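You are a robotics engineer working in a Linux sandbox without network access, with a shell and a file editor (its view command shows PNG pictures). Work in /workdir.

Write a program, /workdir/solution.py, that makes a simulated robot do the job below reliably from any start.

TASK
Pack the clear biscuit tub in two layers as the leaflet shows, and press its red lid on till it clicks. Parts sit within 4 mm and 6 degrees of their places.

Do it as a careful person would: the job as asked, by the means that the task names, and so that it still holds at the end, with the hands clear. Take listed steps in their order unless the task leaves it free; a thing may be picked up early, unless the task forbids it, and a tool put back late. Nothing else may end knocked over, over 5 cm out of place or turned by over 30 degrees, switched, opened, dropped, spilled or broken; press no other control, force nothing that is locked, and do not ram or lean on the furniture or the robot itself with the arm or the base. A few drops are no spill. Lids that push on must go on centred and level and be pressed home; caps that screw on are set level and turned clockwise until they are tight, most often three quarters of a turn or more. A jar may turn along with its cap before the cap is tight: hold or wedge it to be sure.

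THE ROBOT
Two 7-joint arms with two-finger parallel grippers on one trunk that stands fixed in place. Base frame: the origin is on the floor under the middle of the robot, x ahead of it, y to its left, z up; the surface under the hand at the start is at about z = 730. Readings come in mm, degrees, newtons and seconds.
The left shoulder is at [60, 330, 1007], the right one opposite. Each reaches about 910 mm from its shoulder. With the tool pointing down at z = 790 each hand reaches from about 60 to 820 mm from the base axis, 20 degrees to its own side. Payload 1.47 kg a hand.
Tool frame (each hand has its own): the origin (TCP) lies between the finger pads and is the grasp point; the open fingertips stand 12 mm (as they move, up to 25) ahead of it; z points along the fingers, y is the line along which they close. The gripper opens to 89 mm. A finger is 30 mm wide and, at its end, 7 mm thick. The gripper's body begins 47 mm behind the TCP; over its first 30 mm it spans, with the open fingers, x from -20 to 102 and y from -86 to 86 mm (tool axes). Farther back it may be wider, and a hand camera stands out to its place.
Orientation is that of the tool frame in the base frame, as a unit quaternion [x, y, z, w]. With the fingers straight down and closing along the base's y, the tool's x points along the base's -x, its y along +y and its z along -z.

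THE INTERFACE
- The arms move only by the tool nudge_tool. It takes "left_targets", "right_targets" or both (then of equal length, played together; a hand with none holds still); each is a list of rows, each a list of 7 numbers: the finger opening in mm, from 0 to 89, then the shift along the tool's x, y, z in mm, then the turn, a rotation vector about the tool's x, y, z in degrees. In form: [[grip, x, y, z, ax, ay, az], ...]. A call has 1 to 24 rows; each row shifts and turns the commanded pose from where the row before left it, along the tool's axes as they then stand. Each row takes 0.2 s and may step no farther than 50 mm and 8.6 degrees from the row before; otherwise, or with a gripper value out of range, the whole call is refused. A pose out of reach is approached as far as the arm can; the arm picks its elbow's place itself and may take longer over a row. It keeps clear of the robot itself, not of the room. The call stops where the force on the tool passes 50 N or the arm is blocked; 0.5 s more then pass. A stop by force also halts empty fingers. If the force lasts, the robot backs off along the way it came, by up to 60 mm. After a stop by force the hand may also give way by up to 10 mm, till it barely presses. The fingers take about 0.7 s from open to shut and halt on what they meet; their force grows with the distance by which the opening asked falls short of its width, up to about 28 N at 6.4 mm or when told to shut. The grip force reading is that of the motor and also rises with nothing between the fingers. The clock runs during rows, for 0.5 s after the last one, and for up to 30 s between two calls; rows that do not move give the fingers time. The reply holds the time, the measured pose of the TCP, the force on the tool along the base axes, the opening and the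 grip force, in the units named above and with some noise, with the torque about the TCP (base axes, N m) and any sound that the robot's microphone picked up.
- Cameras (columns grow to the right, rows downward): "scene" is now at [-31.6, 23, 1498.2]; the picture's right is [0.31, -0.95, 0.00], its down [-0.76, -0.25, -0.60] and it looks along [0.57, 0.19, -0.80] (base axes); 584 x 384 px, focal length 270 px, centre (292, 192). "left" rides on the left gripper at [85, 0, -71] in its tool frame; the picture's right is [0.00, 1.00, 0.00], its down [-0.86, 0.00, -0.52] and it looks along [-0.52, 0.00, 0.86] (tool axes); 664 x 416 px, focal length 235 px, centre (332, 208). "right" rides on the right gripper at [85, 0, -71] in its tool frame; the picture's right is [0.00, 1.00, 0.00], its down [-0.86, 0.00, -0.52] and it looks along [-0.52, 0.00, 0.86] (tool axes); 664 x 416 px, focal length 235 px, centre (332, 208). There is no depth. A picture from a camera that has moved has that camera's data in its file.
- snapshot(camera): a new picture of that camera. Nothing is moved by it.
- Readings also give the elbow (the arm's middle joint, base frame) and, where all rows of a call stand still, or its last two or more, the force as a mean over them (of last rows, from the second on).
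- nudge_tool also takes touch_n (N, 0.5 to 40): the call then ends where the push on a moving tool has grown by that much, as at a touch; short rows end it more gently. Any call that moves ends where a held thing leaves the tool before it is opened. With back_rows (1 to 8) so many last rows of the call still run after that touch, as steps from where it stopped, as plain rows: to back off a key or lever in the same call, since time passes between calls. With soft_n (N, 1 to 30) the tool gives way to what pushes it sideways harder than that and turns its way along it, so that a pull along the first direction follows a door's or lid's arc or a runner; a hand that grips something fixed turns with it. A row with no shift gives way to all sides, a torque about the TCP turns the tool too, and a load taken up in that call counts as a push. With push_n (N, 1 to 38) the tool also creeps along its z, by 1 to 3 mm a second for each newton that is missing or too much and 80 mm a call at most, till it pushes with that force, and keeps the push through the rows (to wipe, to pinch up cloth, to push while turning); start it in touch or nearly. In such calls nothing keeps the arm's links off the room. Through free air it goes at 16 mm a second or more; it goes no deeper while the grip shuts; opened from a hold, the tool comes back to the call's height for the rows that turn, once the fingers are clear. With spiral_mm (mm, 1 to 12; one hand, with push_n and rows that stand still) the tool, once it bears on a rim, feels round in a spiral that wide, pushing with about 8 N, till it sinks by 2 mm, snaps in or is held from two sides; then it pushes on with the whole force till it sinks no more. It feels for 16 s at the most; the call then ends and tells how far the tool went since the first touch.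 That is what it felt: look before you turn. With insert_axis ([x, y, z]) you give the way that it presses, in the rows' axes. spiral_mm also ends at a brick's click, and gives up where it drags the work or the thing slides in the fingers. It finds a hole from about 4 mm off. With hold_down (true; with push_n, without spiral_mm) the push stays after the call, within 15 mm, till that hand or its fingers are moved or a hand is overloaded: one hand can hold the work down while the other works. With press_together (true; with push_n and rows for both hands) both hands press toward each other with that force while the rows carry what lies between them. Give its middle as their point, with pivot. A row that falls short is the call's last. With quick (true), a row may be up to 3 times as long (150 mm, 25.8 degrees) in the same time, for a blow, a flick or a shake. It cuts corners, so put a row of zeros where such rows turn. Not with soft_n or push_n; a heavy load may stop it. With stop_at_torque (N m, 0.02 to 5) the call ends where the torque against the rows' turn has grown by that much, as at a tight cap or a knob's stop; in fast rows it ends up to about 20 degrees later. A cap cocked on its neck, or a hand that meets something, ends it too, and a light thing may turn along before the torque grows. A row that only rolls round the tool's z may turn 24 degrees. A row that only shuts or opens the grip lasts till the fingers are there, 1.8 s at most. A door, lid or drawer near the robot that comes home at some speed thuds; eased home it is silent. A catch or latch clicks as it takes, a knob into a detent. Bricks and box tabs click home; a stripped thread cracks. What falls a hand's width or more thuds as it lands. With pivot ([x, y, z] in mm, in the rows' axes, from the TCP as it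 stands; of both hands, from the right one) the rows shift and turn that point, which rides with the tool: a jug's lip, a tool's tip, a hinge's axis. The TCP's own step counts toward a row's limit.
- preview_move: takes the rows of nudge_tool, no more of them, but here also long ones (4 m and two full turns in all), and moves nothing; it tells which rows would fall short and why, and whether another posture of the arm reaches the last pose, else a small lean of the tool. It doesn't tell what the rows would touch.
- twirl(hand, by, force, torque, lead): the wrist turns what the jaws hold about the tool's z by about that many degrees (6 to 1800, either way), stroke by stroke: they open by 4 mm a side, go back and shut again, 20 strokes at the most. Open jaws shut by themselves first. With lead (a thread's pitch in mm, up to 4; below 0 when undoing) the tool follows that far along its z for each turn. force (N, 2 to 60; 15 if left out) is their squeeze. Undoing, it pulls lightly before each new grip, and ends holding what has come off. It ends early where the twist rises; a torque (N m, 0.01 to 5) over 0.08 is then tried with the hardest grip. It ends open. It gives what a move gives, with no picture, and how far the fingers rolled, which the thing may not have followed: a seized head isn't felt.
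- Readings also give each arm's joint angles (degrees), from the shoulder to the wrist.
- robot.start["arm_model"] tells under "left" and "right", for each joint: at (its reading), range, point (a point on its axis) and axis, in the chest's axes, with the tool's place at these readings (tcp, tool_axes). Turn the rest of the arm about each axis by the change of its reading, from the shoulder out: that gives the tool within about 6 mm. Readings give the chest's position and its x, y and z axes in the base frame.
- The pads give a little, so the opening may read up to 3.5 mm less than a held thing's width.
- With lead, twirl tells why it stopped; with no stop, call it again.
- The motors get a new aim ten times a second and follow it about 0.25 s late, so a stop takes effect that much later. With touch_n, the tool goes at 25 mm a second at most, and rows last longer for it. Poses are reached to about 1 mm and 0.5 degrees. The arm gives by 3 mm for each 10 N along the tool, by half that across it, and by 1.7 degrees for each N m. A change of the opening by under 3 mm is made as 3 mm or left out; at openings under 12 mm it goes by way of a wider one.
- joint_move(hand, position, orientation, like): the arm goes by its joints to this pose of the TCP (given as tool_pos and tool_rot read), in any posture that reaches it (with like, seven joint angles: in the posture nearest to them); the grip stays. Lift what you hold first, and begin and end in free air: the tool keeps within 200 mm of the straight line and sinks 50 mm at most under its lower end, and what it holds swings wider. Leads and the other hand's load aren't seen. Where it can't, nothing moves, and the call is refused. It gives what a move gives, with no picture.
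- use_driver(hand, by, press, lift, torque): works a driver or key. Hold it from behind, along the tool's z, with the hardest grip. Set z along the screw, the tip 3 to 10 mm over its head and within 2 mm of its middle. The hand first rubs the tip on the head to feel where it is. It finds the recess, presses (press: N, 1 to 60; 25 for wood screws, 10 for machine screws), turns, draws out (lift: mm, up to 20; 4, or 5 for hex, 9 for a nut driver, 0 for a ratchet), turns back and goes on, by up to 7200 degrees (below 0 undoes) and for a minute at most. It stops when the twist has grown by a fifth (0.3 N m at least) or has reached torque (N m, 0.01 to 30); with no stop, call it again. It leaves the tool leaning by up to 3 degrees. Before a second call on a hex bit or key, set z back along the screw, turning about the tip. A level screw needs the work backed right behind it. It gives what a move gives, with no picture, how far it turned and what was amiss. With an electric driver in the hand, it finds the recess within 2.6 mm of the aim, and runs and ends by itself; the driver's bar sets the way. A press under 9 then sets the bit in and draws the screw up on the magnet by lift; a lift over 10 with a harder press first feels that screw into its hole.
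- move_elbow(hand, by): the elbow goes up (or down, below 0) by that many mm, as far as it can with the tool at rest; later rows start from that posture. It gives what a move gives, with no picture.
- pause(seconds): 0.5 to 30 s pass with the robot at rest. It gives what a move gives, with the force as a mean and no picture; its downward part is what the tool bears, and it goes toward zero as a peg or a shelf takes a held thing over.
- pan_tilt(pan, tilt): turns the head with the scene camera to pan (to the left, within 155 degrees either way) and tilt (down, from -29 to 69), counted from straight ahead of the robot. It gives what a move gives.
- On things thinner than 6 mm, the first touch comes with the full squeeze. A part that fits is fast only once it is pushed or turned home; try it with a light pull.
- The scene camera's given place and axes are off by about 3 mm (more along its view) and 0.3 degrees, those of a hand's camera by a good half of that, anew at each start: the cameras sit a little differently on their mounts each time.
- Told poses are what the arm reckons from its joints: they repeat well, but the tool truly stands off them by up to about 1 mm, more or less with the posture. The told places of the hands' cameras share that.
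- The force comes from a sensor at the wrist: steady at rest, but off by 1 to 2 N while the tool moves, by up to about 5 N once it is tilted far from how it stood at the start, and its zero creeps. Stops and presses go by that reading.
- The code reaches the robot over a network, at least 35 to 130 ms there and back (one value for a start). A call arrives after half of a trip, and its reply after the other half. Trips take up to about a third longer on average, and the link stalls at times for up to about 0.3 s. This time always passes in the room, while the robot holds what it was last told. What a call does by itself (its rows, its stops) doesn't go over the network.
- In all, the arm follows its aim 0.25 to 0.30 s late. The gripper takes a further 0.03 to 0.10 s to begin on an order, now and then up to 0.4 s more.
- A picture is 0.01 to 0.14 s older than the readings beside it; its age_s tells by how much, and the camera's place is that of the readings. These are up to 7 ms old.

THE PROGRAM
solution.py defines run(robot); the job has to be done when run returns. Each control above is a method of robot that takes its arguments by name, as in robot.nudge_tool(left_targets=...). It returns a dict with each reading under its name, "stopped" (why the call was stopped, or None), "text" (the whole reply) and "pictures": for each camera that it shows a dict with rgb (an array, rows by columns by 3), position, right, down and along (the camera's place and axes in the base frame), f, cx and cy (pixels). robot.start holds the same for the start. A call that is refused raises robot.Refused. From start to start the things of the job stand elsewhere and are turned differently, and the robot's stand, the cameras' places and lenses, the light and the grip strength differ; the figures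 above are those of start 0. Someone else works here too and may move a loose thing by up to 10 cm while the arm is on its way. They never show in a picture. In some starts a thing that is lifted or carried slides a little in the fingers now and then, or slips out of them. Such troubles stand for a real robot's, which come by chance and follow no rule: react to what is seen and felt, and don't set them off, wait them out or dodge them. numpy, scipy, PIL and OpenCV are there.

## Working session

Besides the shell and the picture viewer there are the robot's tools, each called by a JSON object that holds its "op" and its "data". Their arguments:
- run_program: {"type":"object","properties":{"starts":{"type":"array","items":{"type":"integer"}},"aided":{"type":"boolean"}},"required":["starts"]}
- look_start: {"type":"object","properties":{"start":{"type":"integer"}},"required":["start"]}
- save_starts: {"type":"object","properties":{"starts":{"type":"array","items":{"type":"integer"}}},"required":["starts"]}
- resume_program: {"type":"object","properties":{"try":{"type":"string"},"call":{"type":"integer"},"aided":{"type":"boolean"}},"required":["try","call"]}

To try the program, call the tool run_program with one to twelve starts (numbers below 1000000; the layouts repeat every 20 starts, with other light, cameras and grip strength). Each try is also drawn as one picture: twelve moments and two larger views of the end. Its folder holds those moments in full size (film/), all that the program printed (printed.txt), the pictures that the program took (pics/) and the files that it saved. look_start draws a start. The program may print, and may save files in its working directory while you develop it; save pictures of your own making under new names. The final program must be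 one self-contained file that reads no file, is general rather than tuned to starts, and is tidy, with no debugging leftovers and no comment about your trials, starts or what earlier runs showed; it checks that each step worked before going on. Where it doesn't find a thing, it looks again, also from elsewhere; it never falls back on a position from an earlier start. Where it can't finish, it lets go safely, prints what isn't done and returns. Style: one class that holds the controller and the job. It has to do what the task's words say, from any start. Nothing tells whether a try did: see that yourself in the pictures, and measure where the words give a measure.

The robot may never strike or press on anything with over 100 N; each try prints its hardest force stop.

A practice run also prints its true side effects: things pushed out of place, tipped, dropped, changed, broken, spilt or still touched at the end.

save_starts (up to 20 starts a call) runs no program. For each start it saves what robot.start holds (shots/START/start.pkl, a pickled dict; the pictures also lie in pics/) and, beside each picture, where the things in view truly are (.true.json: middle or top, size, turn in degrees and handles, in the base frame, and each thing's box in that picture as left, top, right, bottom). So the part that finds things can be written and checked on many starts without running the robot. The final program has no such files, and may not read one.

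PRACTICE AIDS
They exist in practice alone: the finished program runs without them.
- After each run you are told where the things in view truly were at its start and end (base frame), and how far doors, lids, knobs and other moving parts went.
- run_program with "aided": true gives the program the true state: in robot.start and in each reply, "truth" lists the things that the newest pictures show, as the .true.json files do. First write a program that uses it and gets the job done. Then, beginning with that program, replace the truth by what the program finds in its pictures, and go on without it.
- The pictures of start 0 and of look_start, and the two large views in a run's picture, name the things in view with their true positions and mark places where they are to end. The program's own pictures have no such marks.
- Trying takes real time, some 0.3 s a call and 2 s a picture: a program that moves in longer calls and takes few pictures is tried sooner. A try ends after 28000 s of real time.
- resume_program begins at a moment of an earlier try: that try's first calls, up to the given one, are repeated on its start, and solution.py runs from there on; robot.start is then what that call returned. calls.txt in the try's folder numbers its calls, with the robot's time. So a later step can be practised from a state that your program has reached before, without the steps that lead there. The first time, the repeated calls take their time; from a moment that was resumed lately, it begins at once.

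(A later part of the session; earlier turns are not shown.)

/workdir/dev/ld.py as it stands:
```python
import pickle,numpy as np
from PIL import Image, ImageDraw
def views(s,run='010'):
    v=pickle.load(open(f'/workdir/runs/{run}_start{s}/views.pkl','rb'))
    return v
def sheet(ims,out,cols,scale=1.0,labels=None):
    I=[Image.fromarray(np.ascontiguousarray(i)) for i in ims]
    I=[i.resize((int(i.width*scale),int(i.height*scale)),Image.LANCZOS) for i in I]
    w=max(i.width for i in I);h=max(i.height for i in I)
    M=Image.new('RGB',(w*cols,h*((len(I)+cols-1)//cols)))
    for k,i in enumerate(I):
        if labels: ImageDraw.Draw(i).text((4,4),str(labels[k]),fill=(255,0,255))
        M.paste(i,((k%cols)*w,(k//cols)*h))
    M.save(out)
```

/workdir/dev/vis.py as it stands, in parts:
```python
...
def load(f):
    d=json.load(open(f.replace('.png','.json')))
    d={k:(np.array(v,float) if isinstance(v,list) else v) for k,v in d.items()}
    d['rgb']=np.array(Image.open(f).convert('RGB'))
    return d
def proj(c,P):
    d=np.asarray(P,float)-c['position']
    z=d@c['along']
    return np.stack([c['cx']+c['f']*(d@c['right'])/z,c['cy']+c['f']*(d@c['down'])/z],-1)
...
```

View /tmp/a.png

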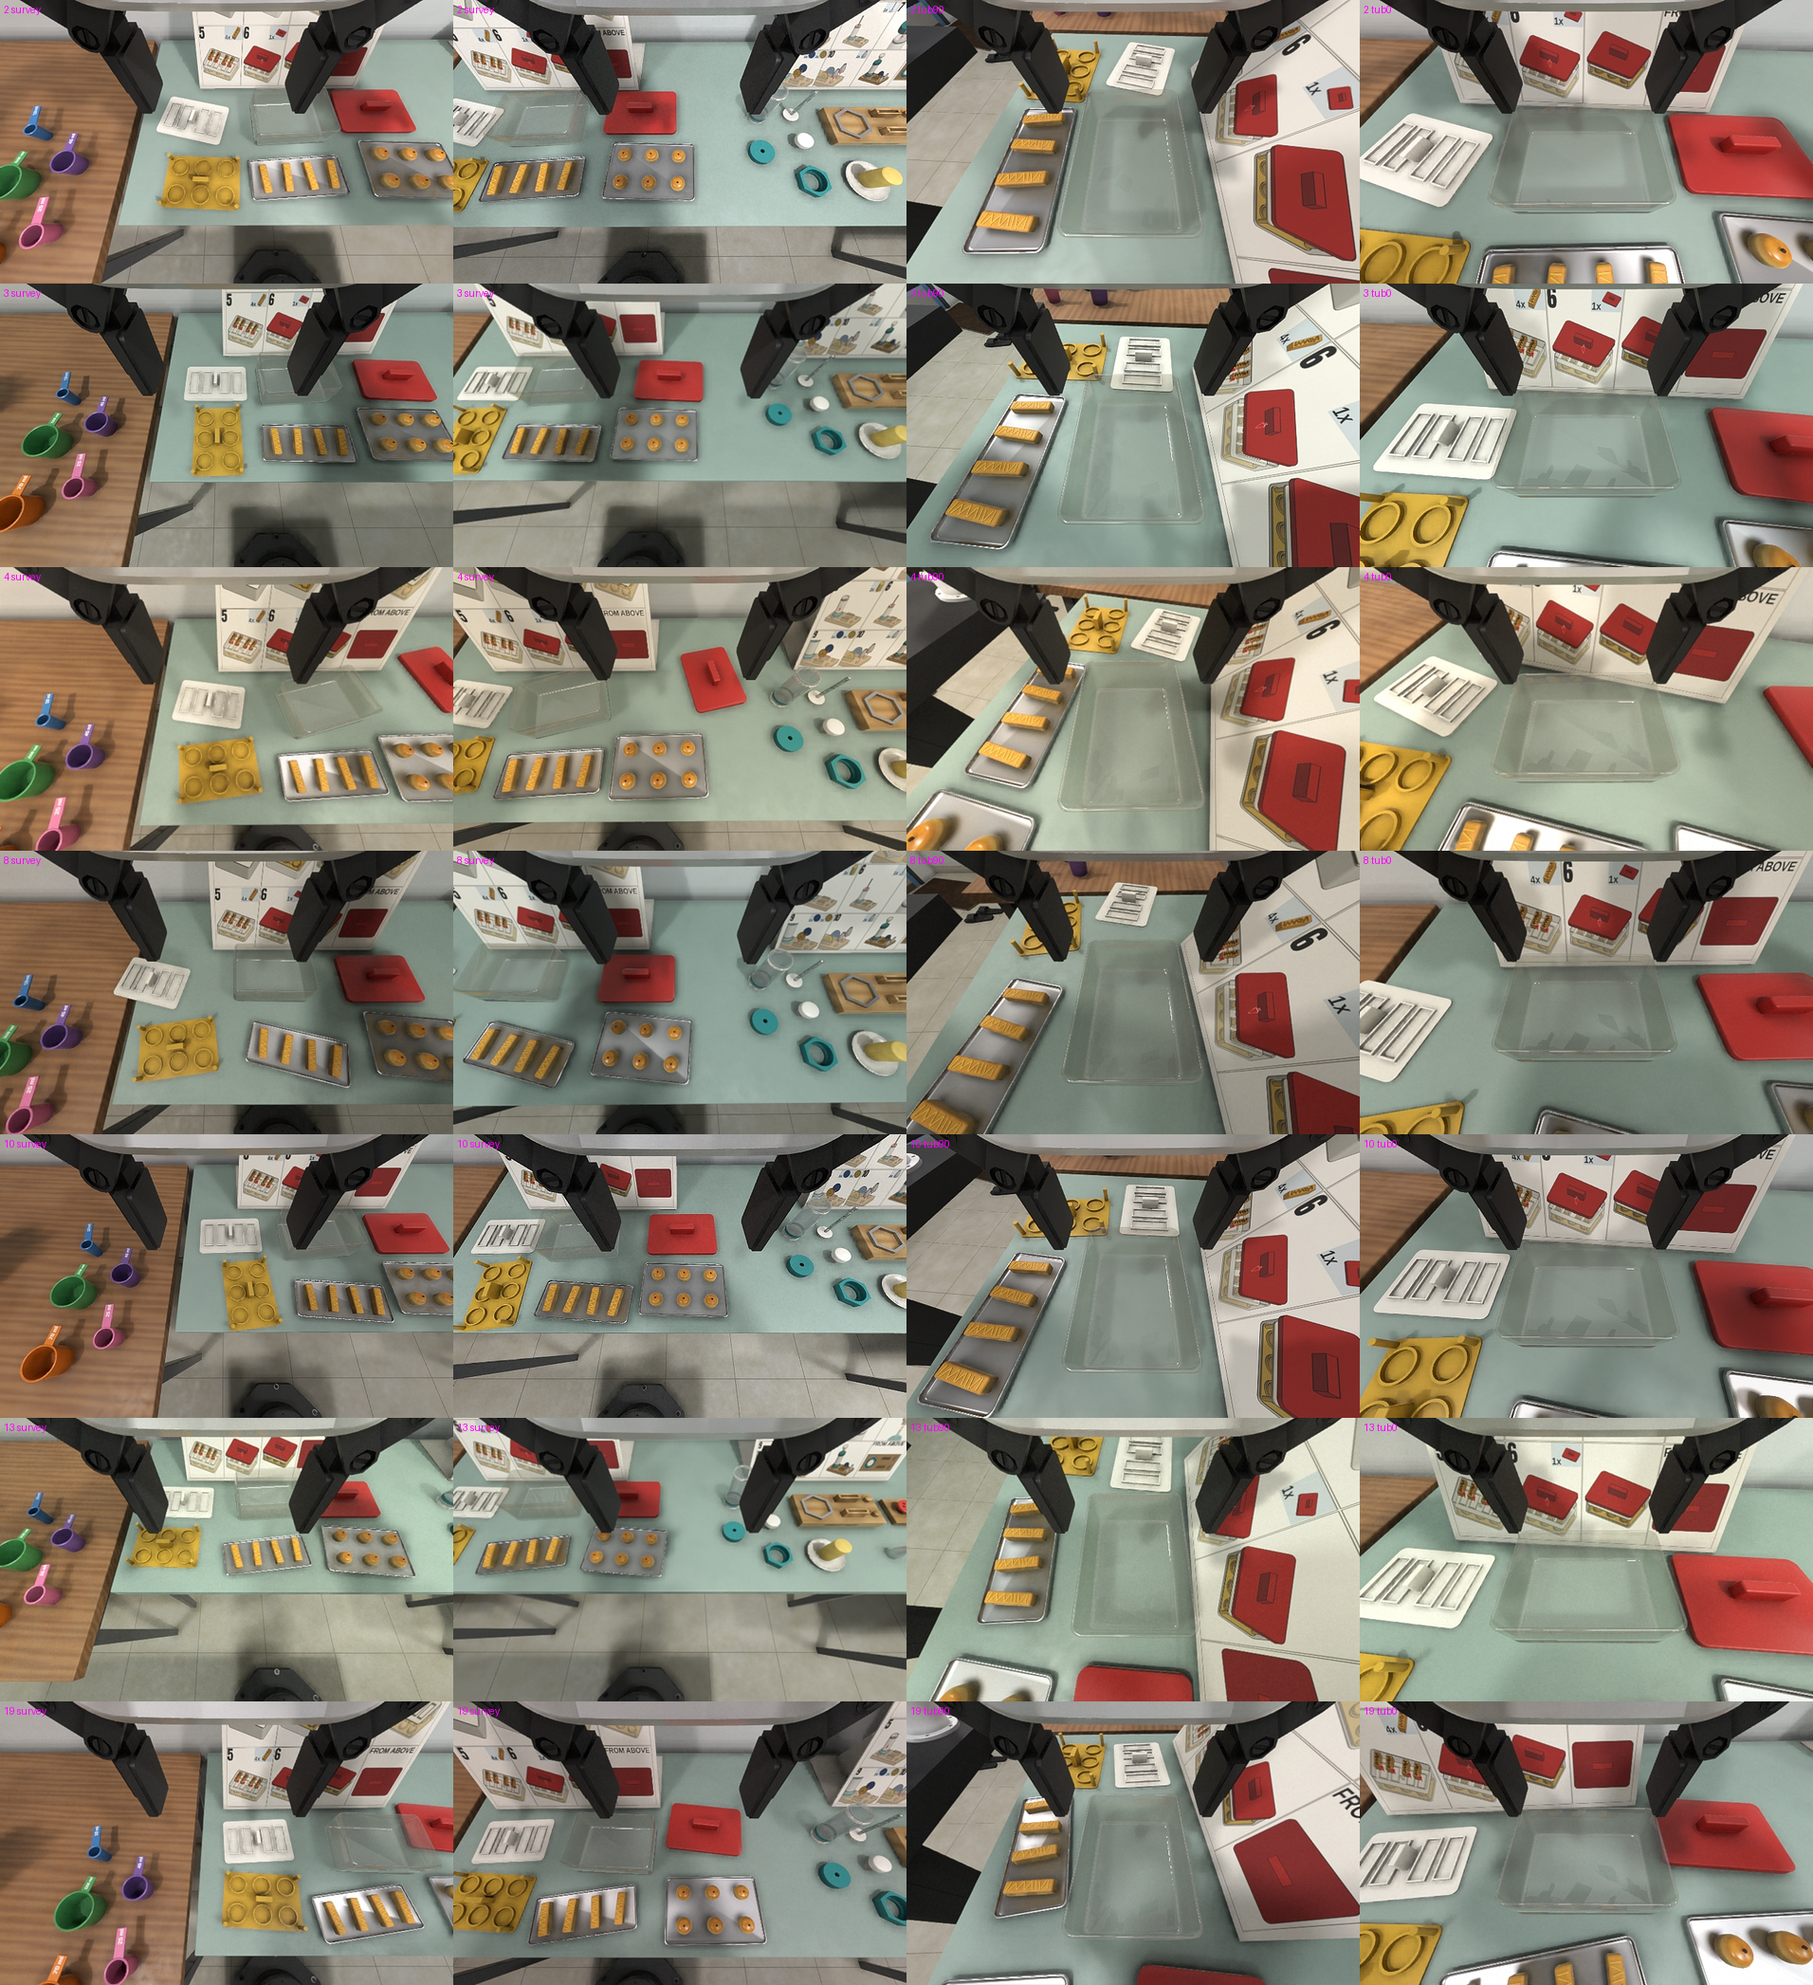

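```bash
cd /workdir && python3 - <<'E'
import sys; sys.path.insert(0,'dev')
from ld import *
import cv2
ims=[];lab=[]
for s,t in ((1,'tub90'),(4,'tub90'),(13,'tub0')):
    v=views(s)
    x=[x for x in v if x['tag']==t][0]
    im=x['pic']['rgb'][::-1,::-1][115:365,180:490]
    f=np.log(im.astype(np.float32)+8)
    L=f.mean(2); C=f[...,1]-f[...,0]
    def st(a,k):
        m=np.median(a); return np.repeat(np.clip(128+(a-m)*k,0,255).astype(np.uint8)[...,None],3,2)
    ims+= [im,st(L,500),st(C,900)]
sheet(ims,'/tmp/a.png',3,2.1)
E
```

```text
(no output)
```

View /tmp/a.png

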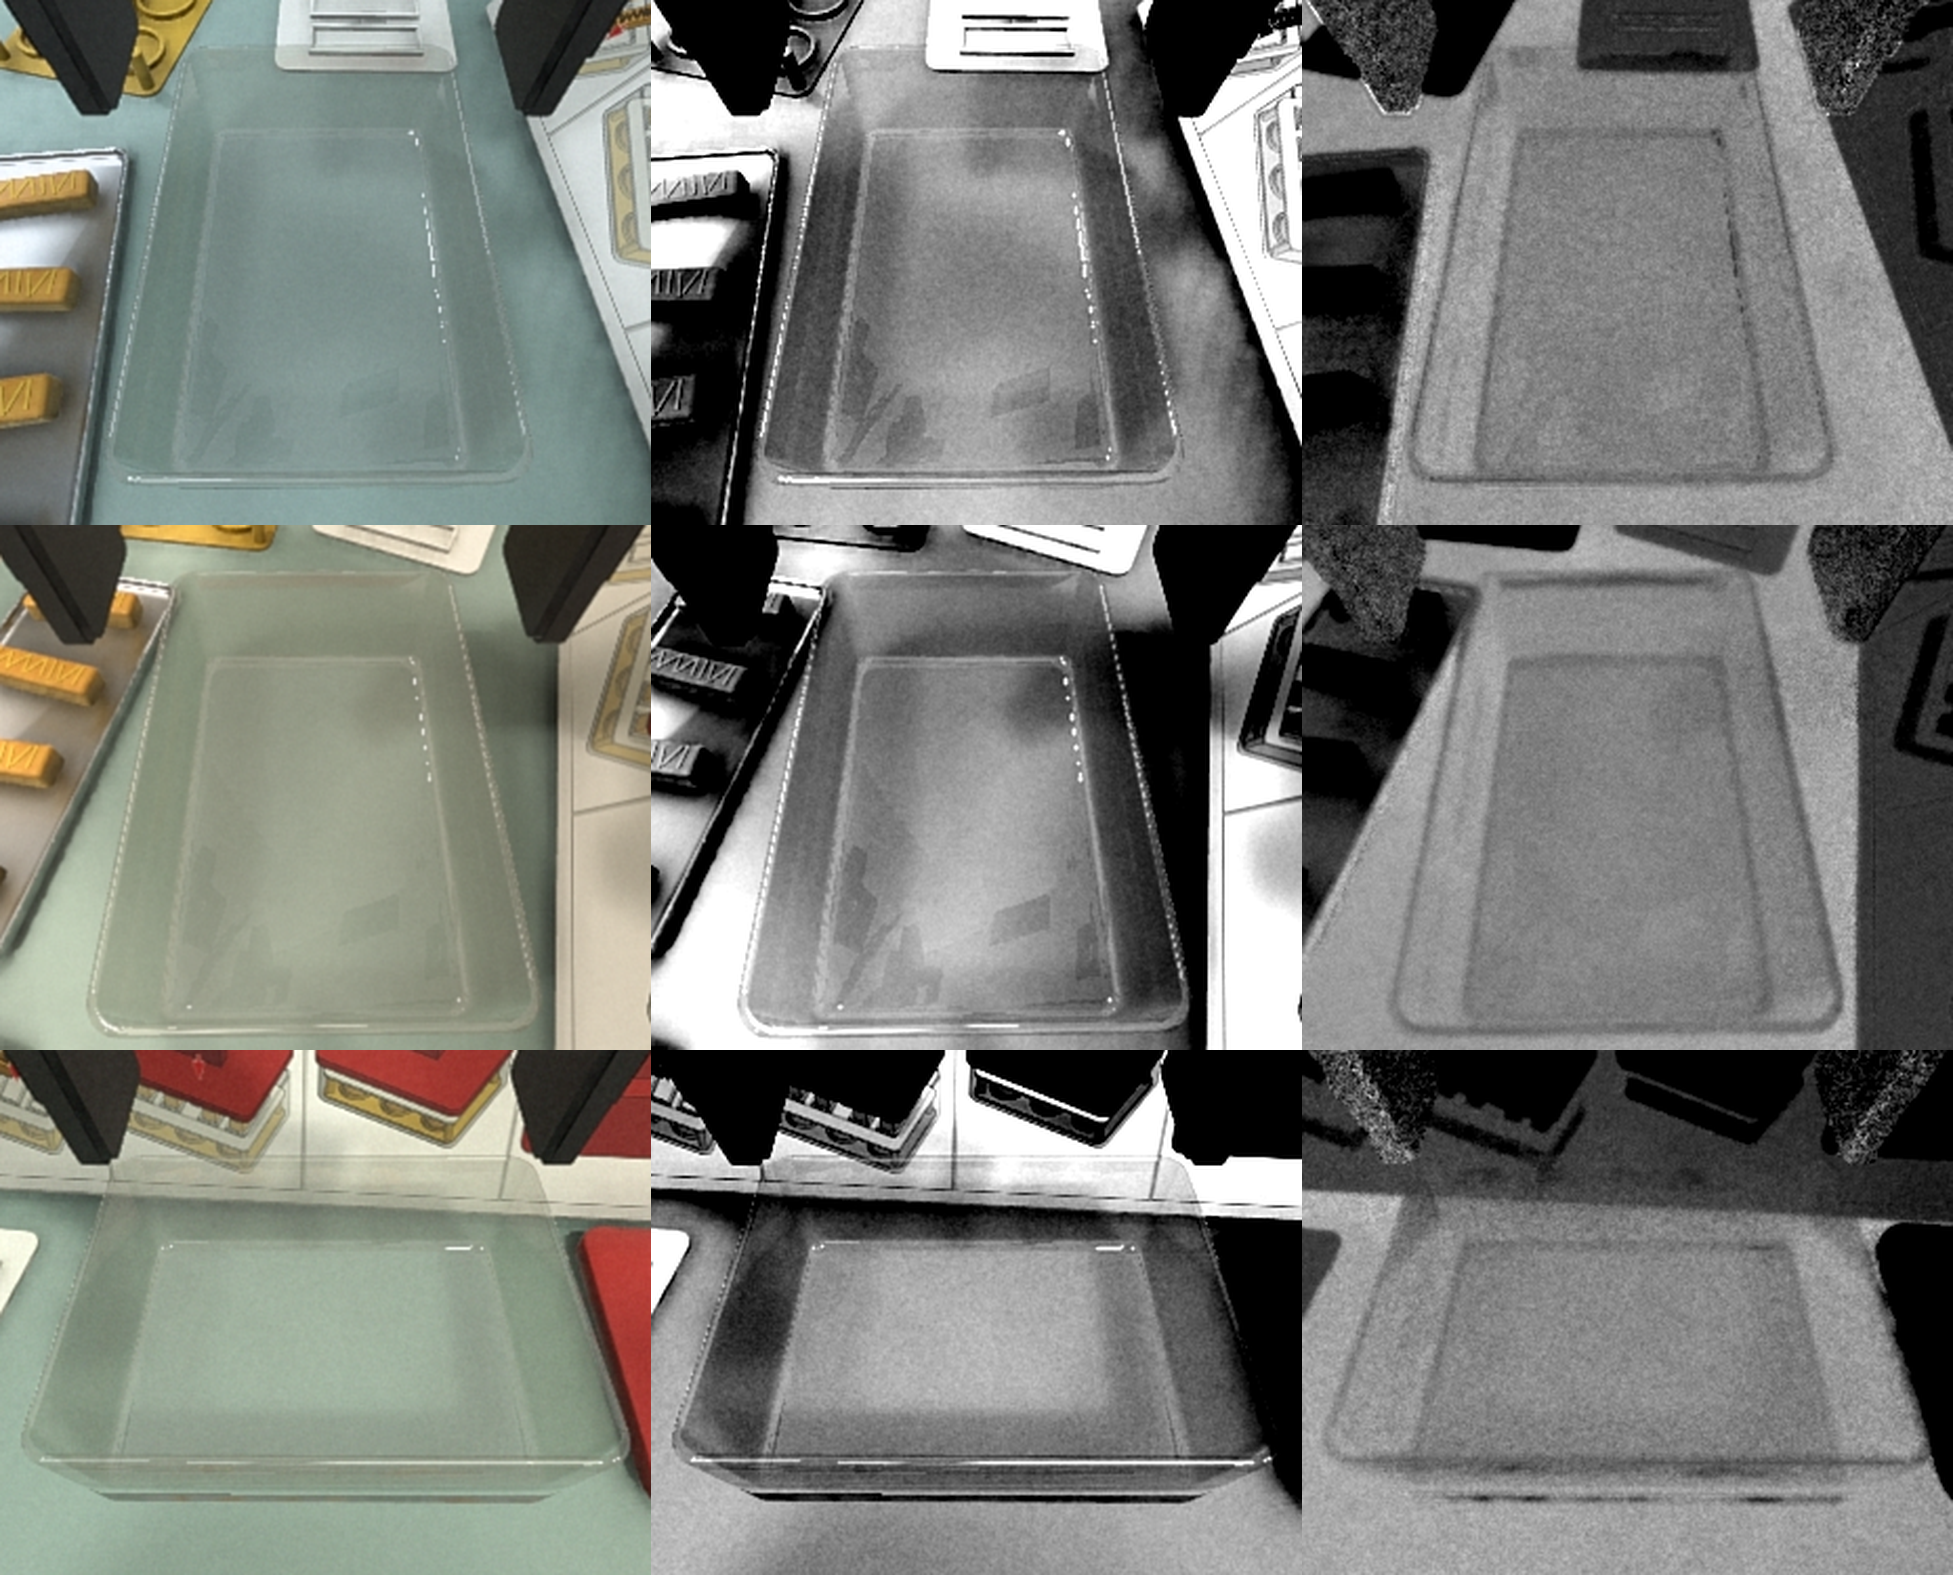

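```bash
cd /workdir && python3 - <<'E'
import sys; sys.path.insert(0,'dev')
from ld import *
ims=[];lab=[]
for r in ('006','007'):
    L=pickle.load(open(f'runs/{r}_start0/log.pkl','rb'))
    for i,l in enumerate(L):
        for h,p in l['pictures'].items():
            if h=='scene': continue
            ims.append(p['rgb'][::-1,::-1]); lab.append(f"{r} {i} {h} z{l[h+'_tool_pos'][2]:.0f} o{l[h+'_opening']:.0f}")
print(len(ims))
sheet(ims,'/tmp/a.png',6,0.48,lab)
E
```

```text
54
```

View /tmp/a.png

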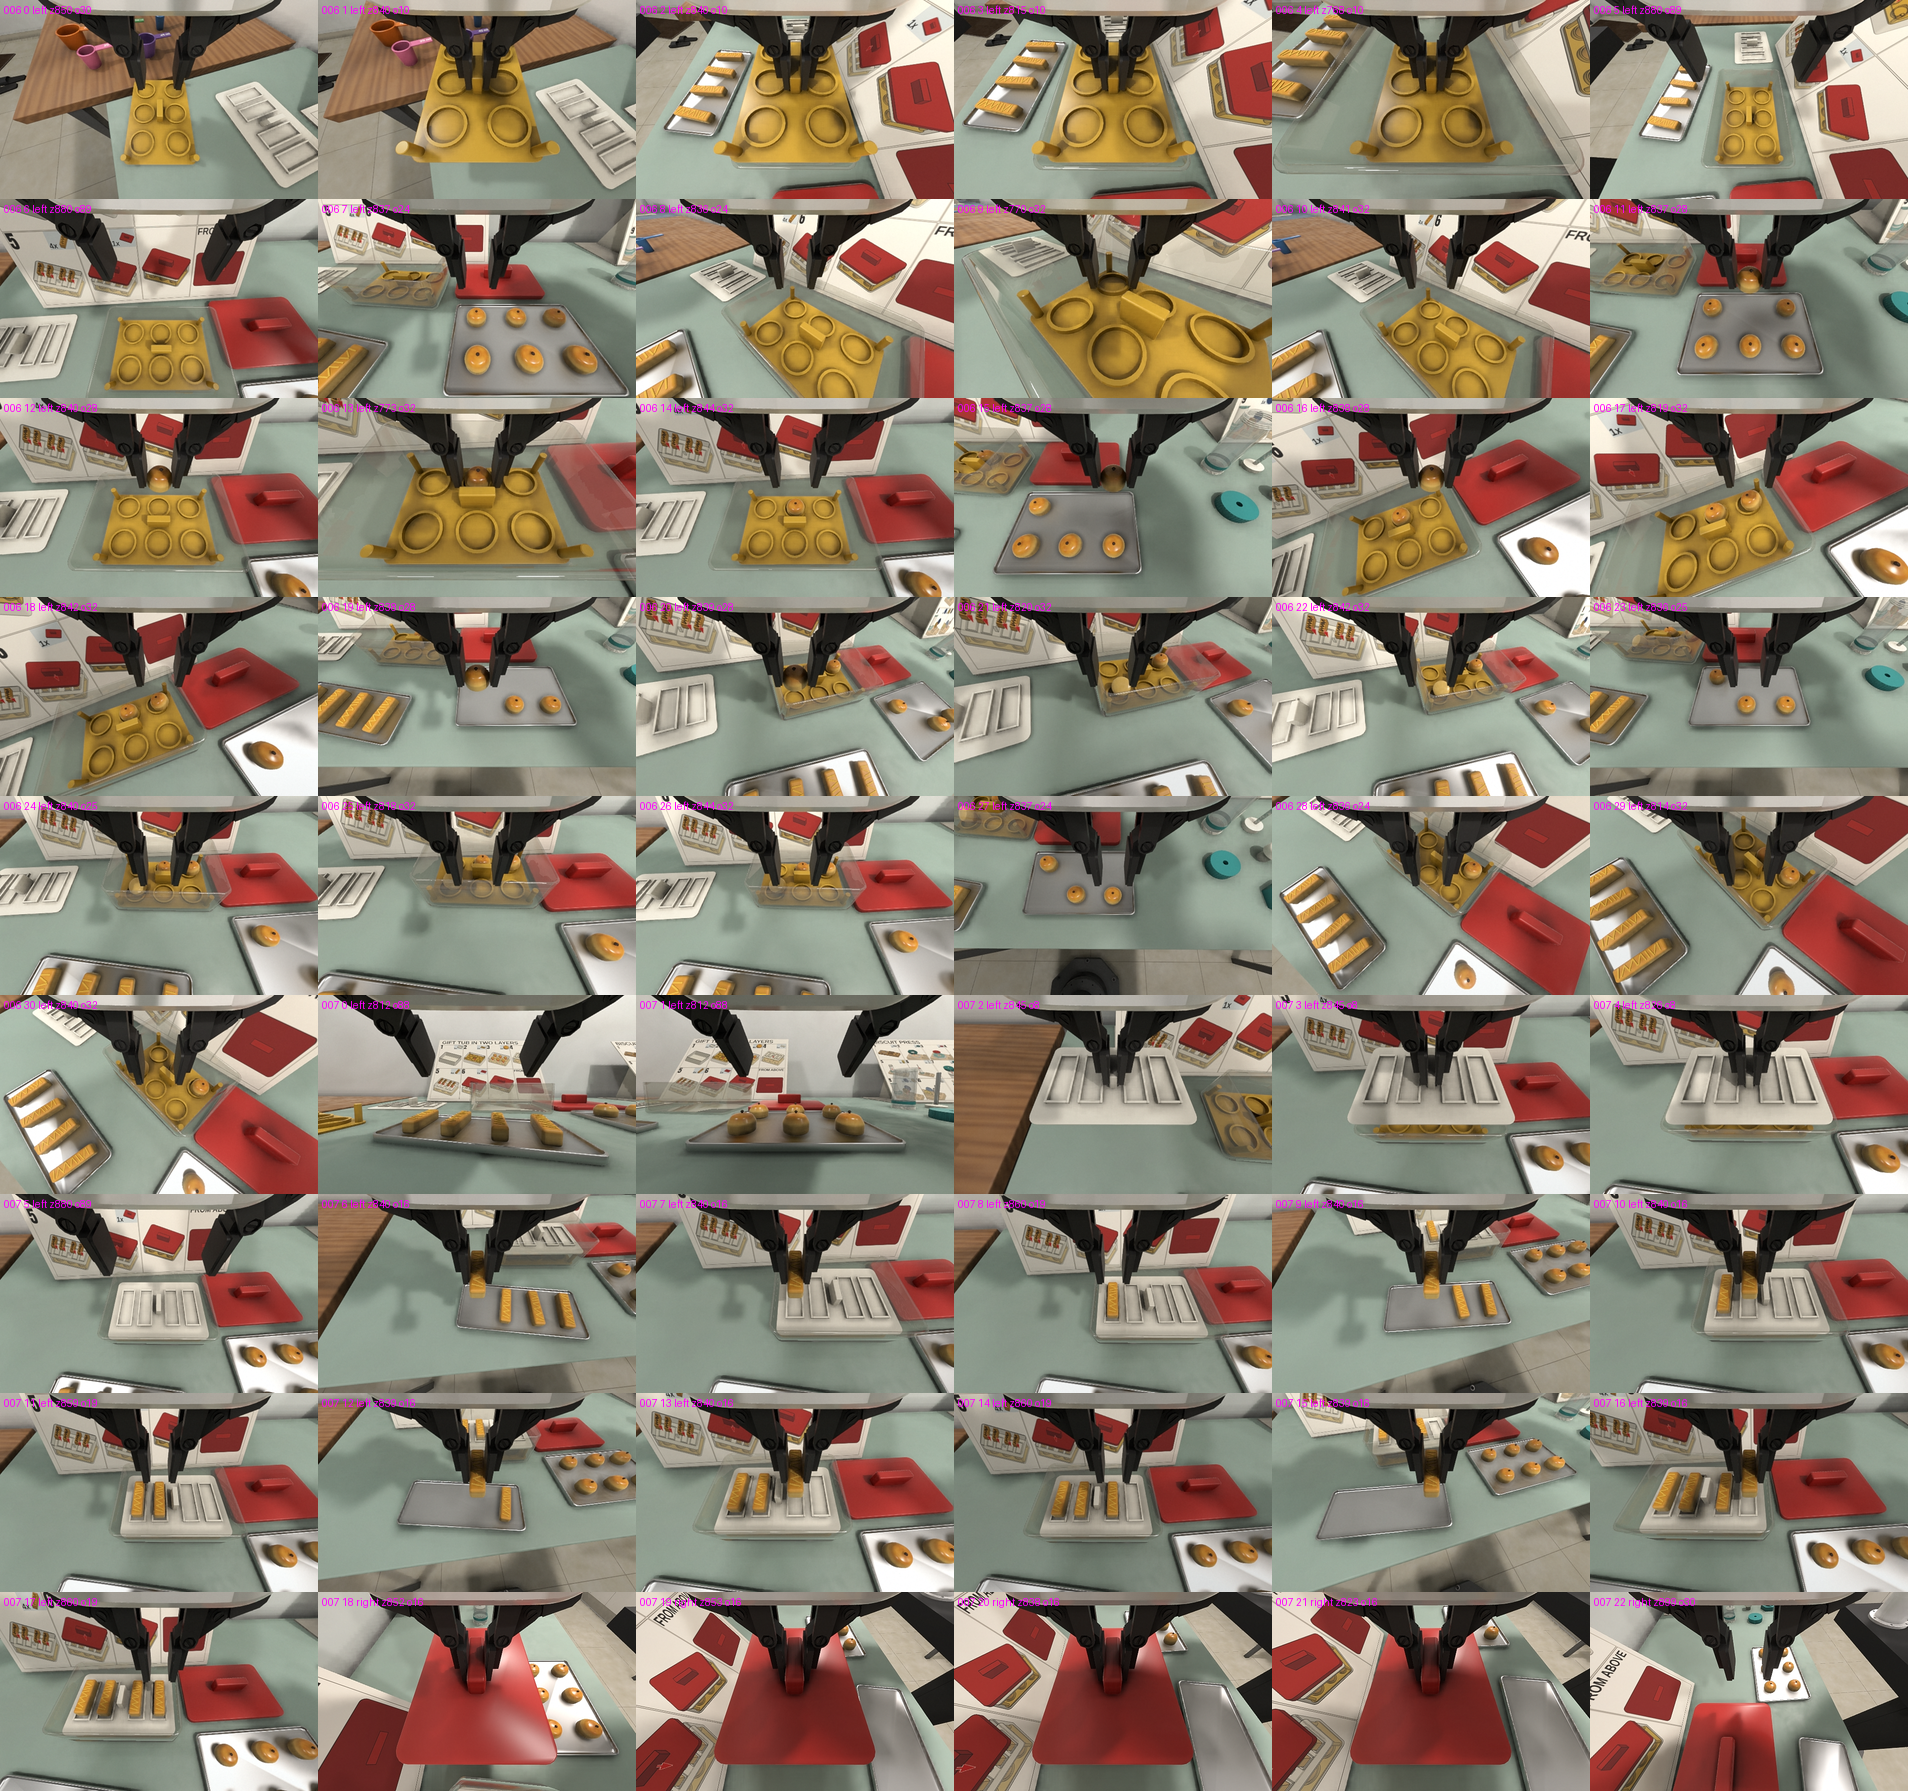

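```bash
cd /workdir && python3 - <<'E'
import sys; sys.path.insert(0,'dev')
from ld import *
ims=[]
for r,i,box in (('006',12,(130,380,170,480)),('007',10,(130,330,190,500)),('007',17,(130,330,110,420))):
    L=pickle.load(open(f'runs/{r}_start0/log.pkl','rb'))
    p=L[i]['pictures']['left']
    im=p['rgb'][::-1,::-1][box[0]:box[1],box[2]:box[3]]
    f=np.log(im.astype(np.float32)+8)
    C=f[...,1]-f[...,0]; Y=(f[...,0]+f[...,1])/2-f[...,2]
    def st(a,k,m=0):
        return np.repeat(np.clip(128+(a-m)*k,0,255).astype(np.uint8)[...,None],3,2)
    ims+= [im,st(C,500 if r=='007' else 250,0 if r=='007' else -0.2),st(Y,150,0.5)]
sheet(ims,'/tmp/a.png',3,2.1)
E
```

```text
(no output)
```

View /tmp/a.png

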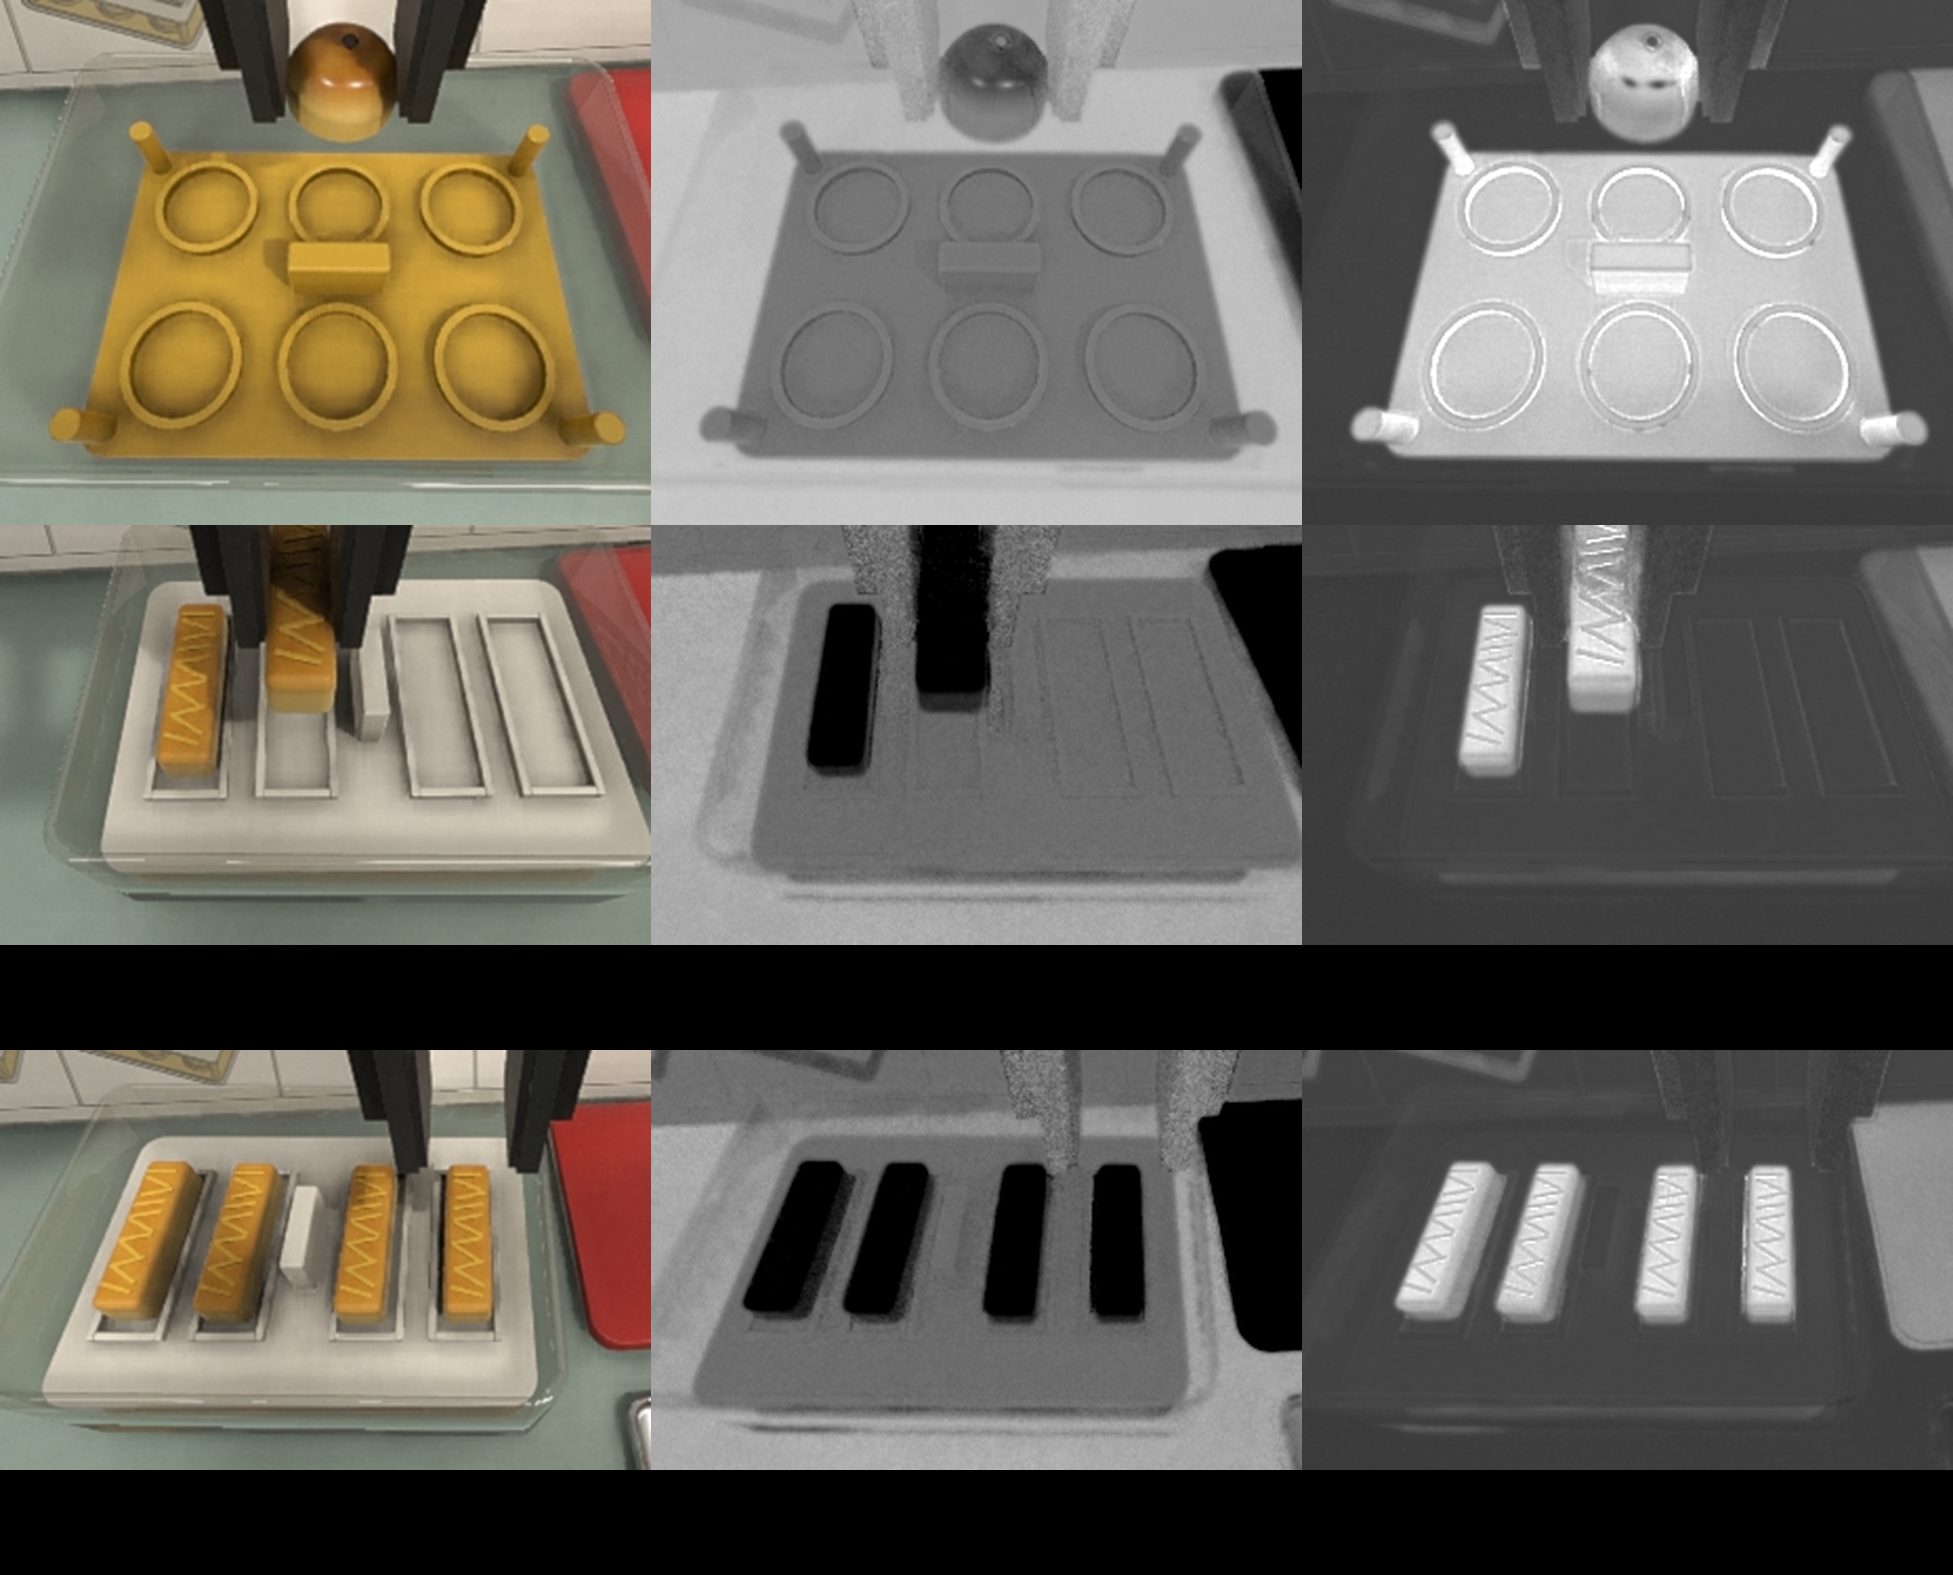

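```bash
cd /workdir && python3 - <<'E'
import sys; sys.path.insert(0,'dev')
from ld import *
import cv2
from scipy.spatial.transform import Rotation as Rot
ims=[]
for s in (1,4):
    v=[x for x in views(s) if x['hand']=='left']
    print([x['opening'] for x in v], v[0]['pic']['f'],v[0]['pic']['cx'],v[0]['pic']['cy'])
    for x in v[:3]:
        R=Rot.from_quat(x['rot']).as_matrix(); p=x['pic']
        print(R.T@(np.array(p['position'])-x['pos']),R.T@p['along'],R.T@p['right'])
    M=np.max([x['pic']['rgb'] for x in v],0)
    im=np.clip((M/255.)**0.6*300,0,255).astype(np.uint8)
    x=v[0]; R=Rot.from_quat(x['rot']).as_matrix(); p=x['pic']
    def pr(P):
        d=R@np.array(P)+x['pos']-p['position']; z=d@p['along']
        return np.array([p['cx']+p['f']*d@p['right']/z,p['cy']+p['f']*d@p['down']/z])
    for sg,x0 in ((1,400),(-1,134)):
        c=cv2.resize(im[225:365,x0:x0+130],None,fx=7,fy=7,interpolation=cv2.INTER_CUBIC)
        for X in (15,-15):
          for Y in (44.4,51.4):
            for Z in (12,-27):
                u=(pr([X,sg*Y,Z])-[x0,225])*7
                cv2.circle(c,(int(u[0]),int(u[1])),3,(255,0,255),-1)
        ims.append(c[::-1,::-1])
sheet(ims,'/tmp/a.png',4,0.54)
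E
```

```text
[88.8, 88.8, 88.8, 88.8, 88.8, 88.8, 88.8, 88.8] 235.3 332.0 208.0
[ 84.74180453   0.38434439 -70.46083199] [-0.51670316  0.00294828  0.85612649] [ 0.00218428  1.00000279 -0.00204276]
[ 85.19323063   0.36161209 -70.57416448] [-0.5185628   0.00094231  0.8551366 ] [ 4.94543200e-04  1.00002734e+00 -9.25782018e-04]
[ 85.16086383  -0.31770669 -70.77157857] [-0.5157042   0.00232115  0.85684153] [ 0.00139415  1.0000194  -0.00190677]
[88.9, 88.9, 88.9, 88.9, 88.9, 88.9, 88.9, 88.9] 235.3 332.0 208.0
[ 84.89854712   0.28874569 -70.13325405] [-5.15412447e-01  4.91205341e-04  8.57010483e-01] [ 1.43836383e-04  1.00000254e+00 -6.16855381e-04]
[ 85.84623773   0.40364013 -69.67037061] [-5.19362470e-01 -5.39842351e-04  8.54520616e-01] [2.63162780e-04 9.99989655e-01 7.62267903e-04]
[ 85.9634062   -0.26088044 -70.57644605] [-0.51749204 -0.00374079  0.85563897] [-0.00129903  1.00000721  0.00349662]
```

View /tmp/a.png

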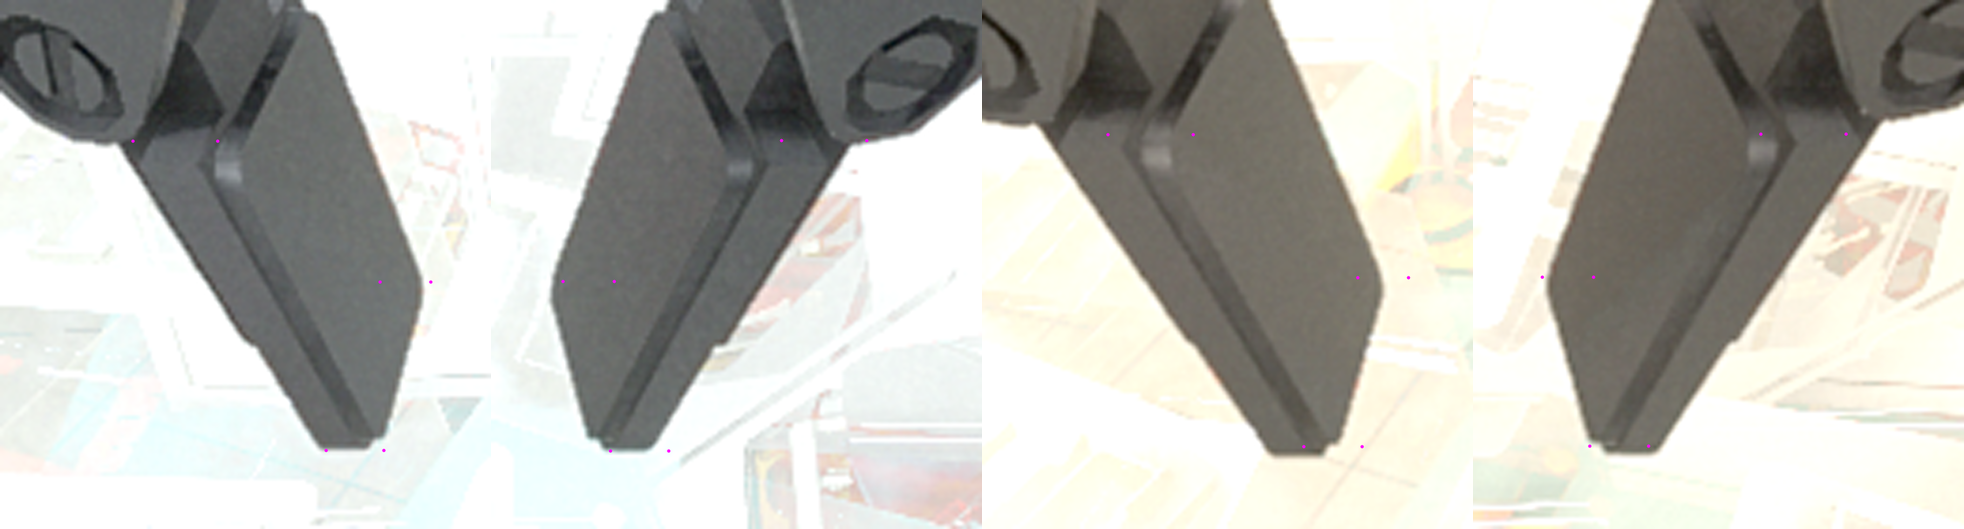

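```bash
cd /workdir && python3 - <<'E'
import sys; sys.path.insert(0,'dev')
from ld import *
import cv2, json
from vis import *
from scipy.spatial.transform import Rotation as Rot
np.set_printoptions(precision=2,suppress=True,linewidth=200)
for s in (1,2,3,4,8,10,13,19):
  for x in views(s)[:2]:
    c={k:(np.array(v,float) if k!='rgb' else v) for k,v in x['pic'].items()}
    def col(P):
        uv=proj(c,np.array(P,float)).astype(int)
        ok=(uv[:,0]>=0)&(uv[:,0]<664)&(uv[:,1]>=0)&(uv[:,1]<416)
        return c['rgb'][uv[ok,1],uv[ok,0]].astype(float)
    g=np.mgrid[450:750:5,-450:350:5].reshape(2,-1).T
    t=col(np.c_[g,np.full(len(g),730)]); l=np.log(t+4); a=l[:,1]-l[:,0]; b=l[:,1]-l[:,2]
    k=(a>0.03)&(a<0.5)&(t[:,1]>60); tab=np.median(t[k],0)
    out=f"{s} {x['hand'][0]} tab{tab} fr{k.mean():.2f}"
    for n,z,pts in (('ribbed insert',733,[(45,0),(-45,0),(45,30),(-45,-30)]),('well insert',733,[(0,25),(0,-25),(0,65),(0,-65)]),('tub lid',740,[(40,0),(-40,0),(30,60)]),('pineapple biscuit',750,[(0,0),(-5,0),(0,5)]),('cheese stick',749,[(0,0),(10,0),(-10,3)])):
        T=[q for q in x['truth'] if q['name']==n]
        P=[]
        for q in T:
            an=np.radians(q['yaw']+90); Rm=np.array([[np.cos(an),-np.sin(an)],[np.sin(an),np.cos(an)]])
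            P+=[[*(q['centre'][:2]+Rm@np.array(p)),z] for p in pts]
        if not P: continue
        v=col(P)
        if len(v): 
            m=np.median(v,0)/tab; out+=f" {n[:4]}{m}"
    print(out)
d=pickle.load(open('shots/0/start.pkl','rb')); print(d['pictures']['left']['position'],d['pictures']['left']['along'],d['pictures']['left']['right'],d['pictures']['left']['down'])
for s in range(20):
    j=json.load(open([__import__('glob').glob(f'shots/{s}/pics/*scene*.true.json')][0][0]))
    j=j if isinstance(j,list) else j.get('things',j)
    print(s,[(t['name'][:12],t['centre'][:2],t['yaw']) for t in j if 'leaf' in t['name'] or t['name']=='biscuit tub'])
E
```

```text
1 l tab[127. 148. 144.] fr0.69 ribb[1.79 1.58 1.63] well[1.42 1.04 0.48] tub [1.34 0.43 0.43] chee[1.65 1.15 0.68]
1 r tab[131. 151. 144.] fr0.57 ribb[1.74 1.54 1.56] well[1.33 0.95 0.36] tub [1.38 0.4  0.4 ] pine[1.38 0.85 0.36] chee[1.61 1.07 0.48]
2 l tab[147. 159. 149.] fr0.46 ribb[1.69 1.52 1.55] well[1.44 1.05 0.42] tub [0.96 0.32 0.33] pine[1.42 0.94 0.4 ] chee[1.7  1.17 0.54]
2 r tab[150. 165. 159.] fr0.54 ribb[1.62 1.47 1.48] well[1.33 0.97 0.36] tub [0.92 0.28 0.29] pine[1.2  0.76 0.36] chee[1.5  1.02 0.43]
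3 l tab[116. 129. 120.] fr0.46 ribb[1.92 1.72 1.75] well[1.65 1.21 0.48] tub [1.33 0.38 0.38] pine[1.59 1.   0.42] chee[1.49 0.98 0.37]
3 r tab[141. 160. 149.] fr0.55 ribb[1.71 1.5  1.52] well[1.5  1.07 0.43] tub [1.17 0.33 0.33] pine[1.38 0.83 0.36] chee[1.3  0.86 0.36]
4 l tab[145. 154. 135.] fr0.43 ribb[1.67 1.5  1.54] well[1.36 0.98 0.4 ] tub [1.27 0.39 0.39] pine[1.3  0.83 0.37] chee[1.59 1.11 0.53]
4 r tab[144. 154. 134.] fr0.45 ribb[1.57 1.4  1.43] well[1.32 0.94 0.35] tub [1.24 0.36 0.36] pine[1.29 0.79 0.39] chee[1.55 1.05 0.5 ]
8 l tab[123. 136. 124.] fr0.58 ribb[1.7  1.49 1.51] well[1.5  1.07 0.44] tub [0.69 0.25 0.27] pine[1.14 0.65 0.27] chee[1.52 1.   0.42]
8 r tab[130. 146. 136.] fr0.65 tub [0.68 0.26 0.26] pine[1.14 0.69 0.34] chee[1.41 0.96 0.43]
10 l tab[120. 133. 124.] fr0.45 ribb[1.69 1.49 1.51] well[1.49 1.06 0.44] tub [1.35 0.38 0.39] pine[1.34 0.82 0.35] chee[1.44 0.95 0.42]
10 r tab[134. 152. 144.] fr0.51 ribb[1.57 1.38 1.4 ] well[1.43 1.   0.39] tub [1.25 0.33 0.32] pine[1.26 0.72 0.32] chee[1.5  0.98 0.46]
13 l tab[163. 185. 166.] fr0.56 ribb[1.49 1.32 1.36] well[1.06 0.76 0.31] tub [0.26 0.24 0.24] pine[1.08 0.65 0.33] chee[1.51 1.03 0.45]
13 r tab[144. 164. 152.] fr0.57 ribb[1.55 1.35 1.38] well[1.36 0.97 0.39] tub [0.73 0.27 0.27] pine[1.06 0.63 0.3 ] chee[1.53 1.02 0.45]
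19 l tab[127. 139. 130.] fr0.49 ribb[1.84 1.64 1.67] well[1.43 1.04 0.47] tub [1.45 0.45 0.45] chee[1.66 1.11 0.55]
19 r tab[120.5 131.  123. ] fr0.45 ribb[1.69 1.49 1.51] well[1.37 0.96 0.37] tub [1.35 0.37 0.37] pine[1.34 0.79 0.35] chee[1.63 1.11 0.51]
[ 321.9  219.8 1109.3] [ 0.52  0.   -0.86] [0. 1. 0.] [ 0.86 -0.    0.52]
0 [('biscuit tub', [633.0, 88.0], -94.0)]
1 [('biscuit tub', [563.0, 7.0], -94.0)]
2 [('biscuit tub', [627.0, 113.0], 93.0)]
3 [('biscuit tub', [688.0, 97.0], -86.0)]
4 [('biscuit tub', [580.0, 49.0], -75.0), ('leaflet', [779.0, 70.0], -90.0)]
5 [('biscuit tub', [642.0, 141.0], -83.0)]
6 [('biscuit tub', [623.0, 71.0], -79.0)]
7 [('biscuit tub', [634.0, 51.0], -92.0)]
8 [('biscuit tub', [608.0, 157.0], -91.0)]
9 [('biscuit tub', [624.0, 190.0], -85.0)]
10 [('biscuit tub', [678.0, 42.0], -85.0)]
11 [('biscuit tub', [747.0, 185.0], -95.0)]
12 [('biscuit tub', [734.0, 189.0], -80.0)]
13 [('biscuit tub', [752.0, 153.0], 94.0)]
14 [('biscuit tub', [629.0, -7.0], -78.0)]
15 [('biscuit tub', [575.0, 63.0], -86.0)]
16 [('biscuit tub', [640.0, 84.0], -97.0)]
17 [('biscuit tub', [627.0, 125.0], -75.0)]
18 [('biscuit tub', [595.0, 20.0], -84.0)]
19 [('biscuit tub', [562.0, -62.0], -92.0)]
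```

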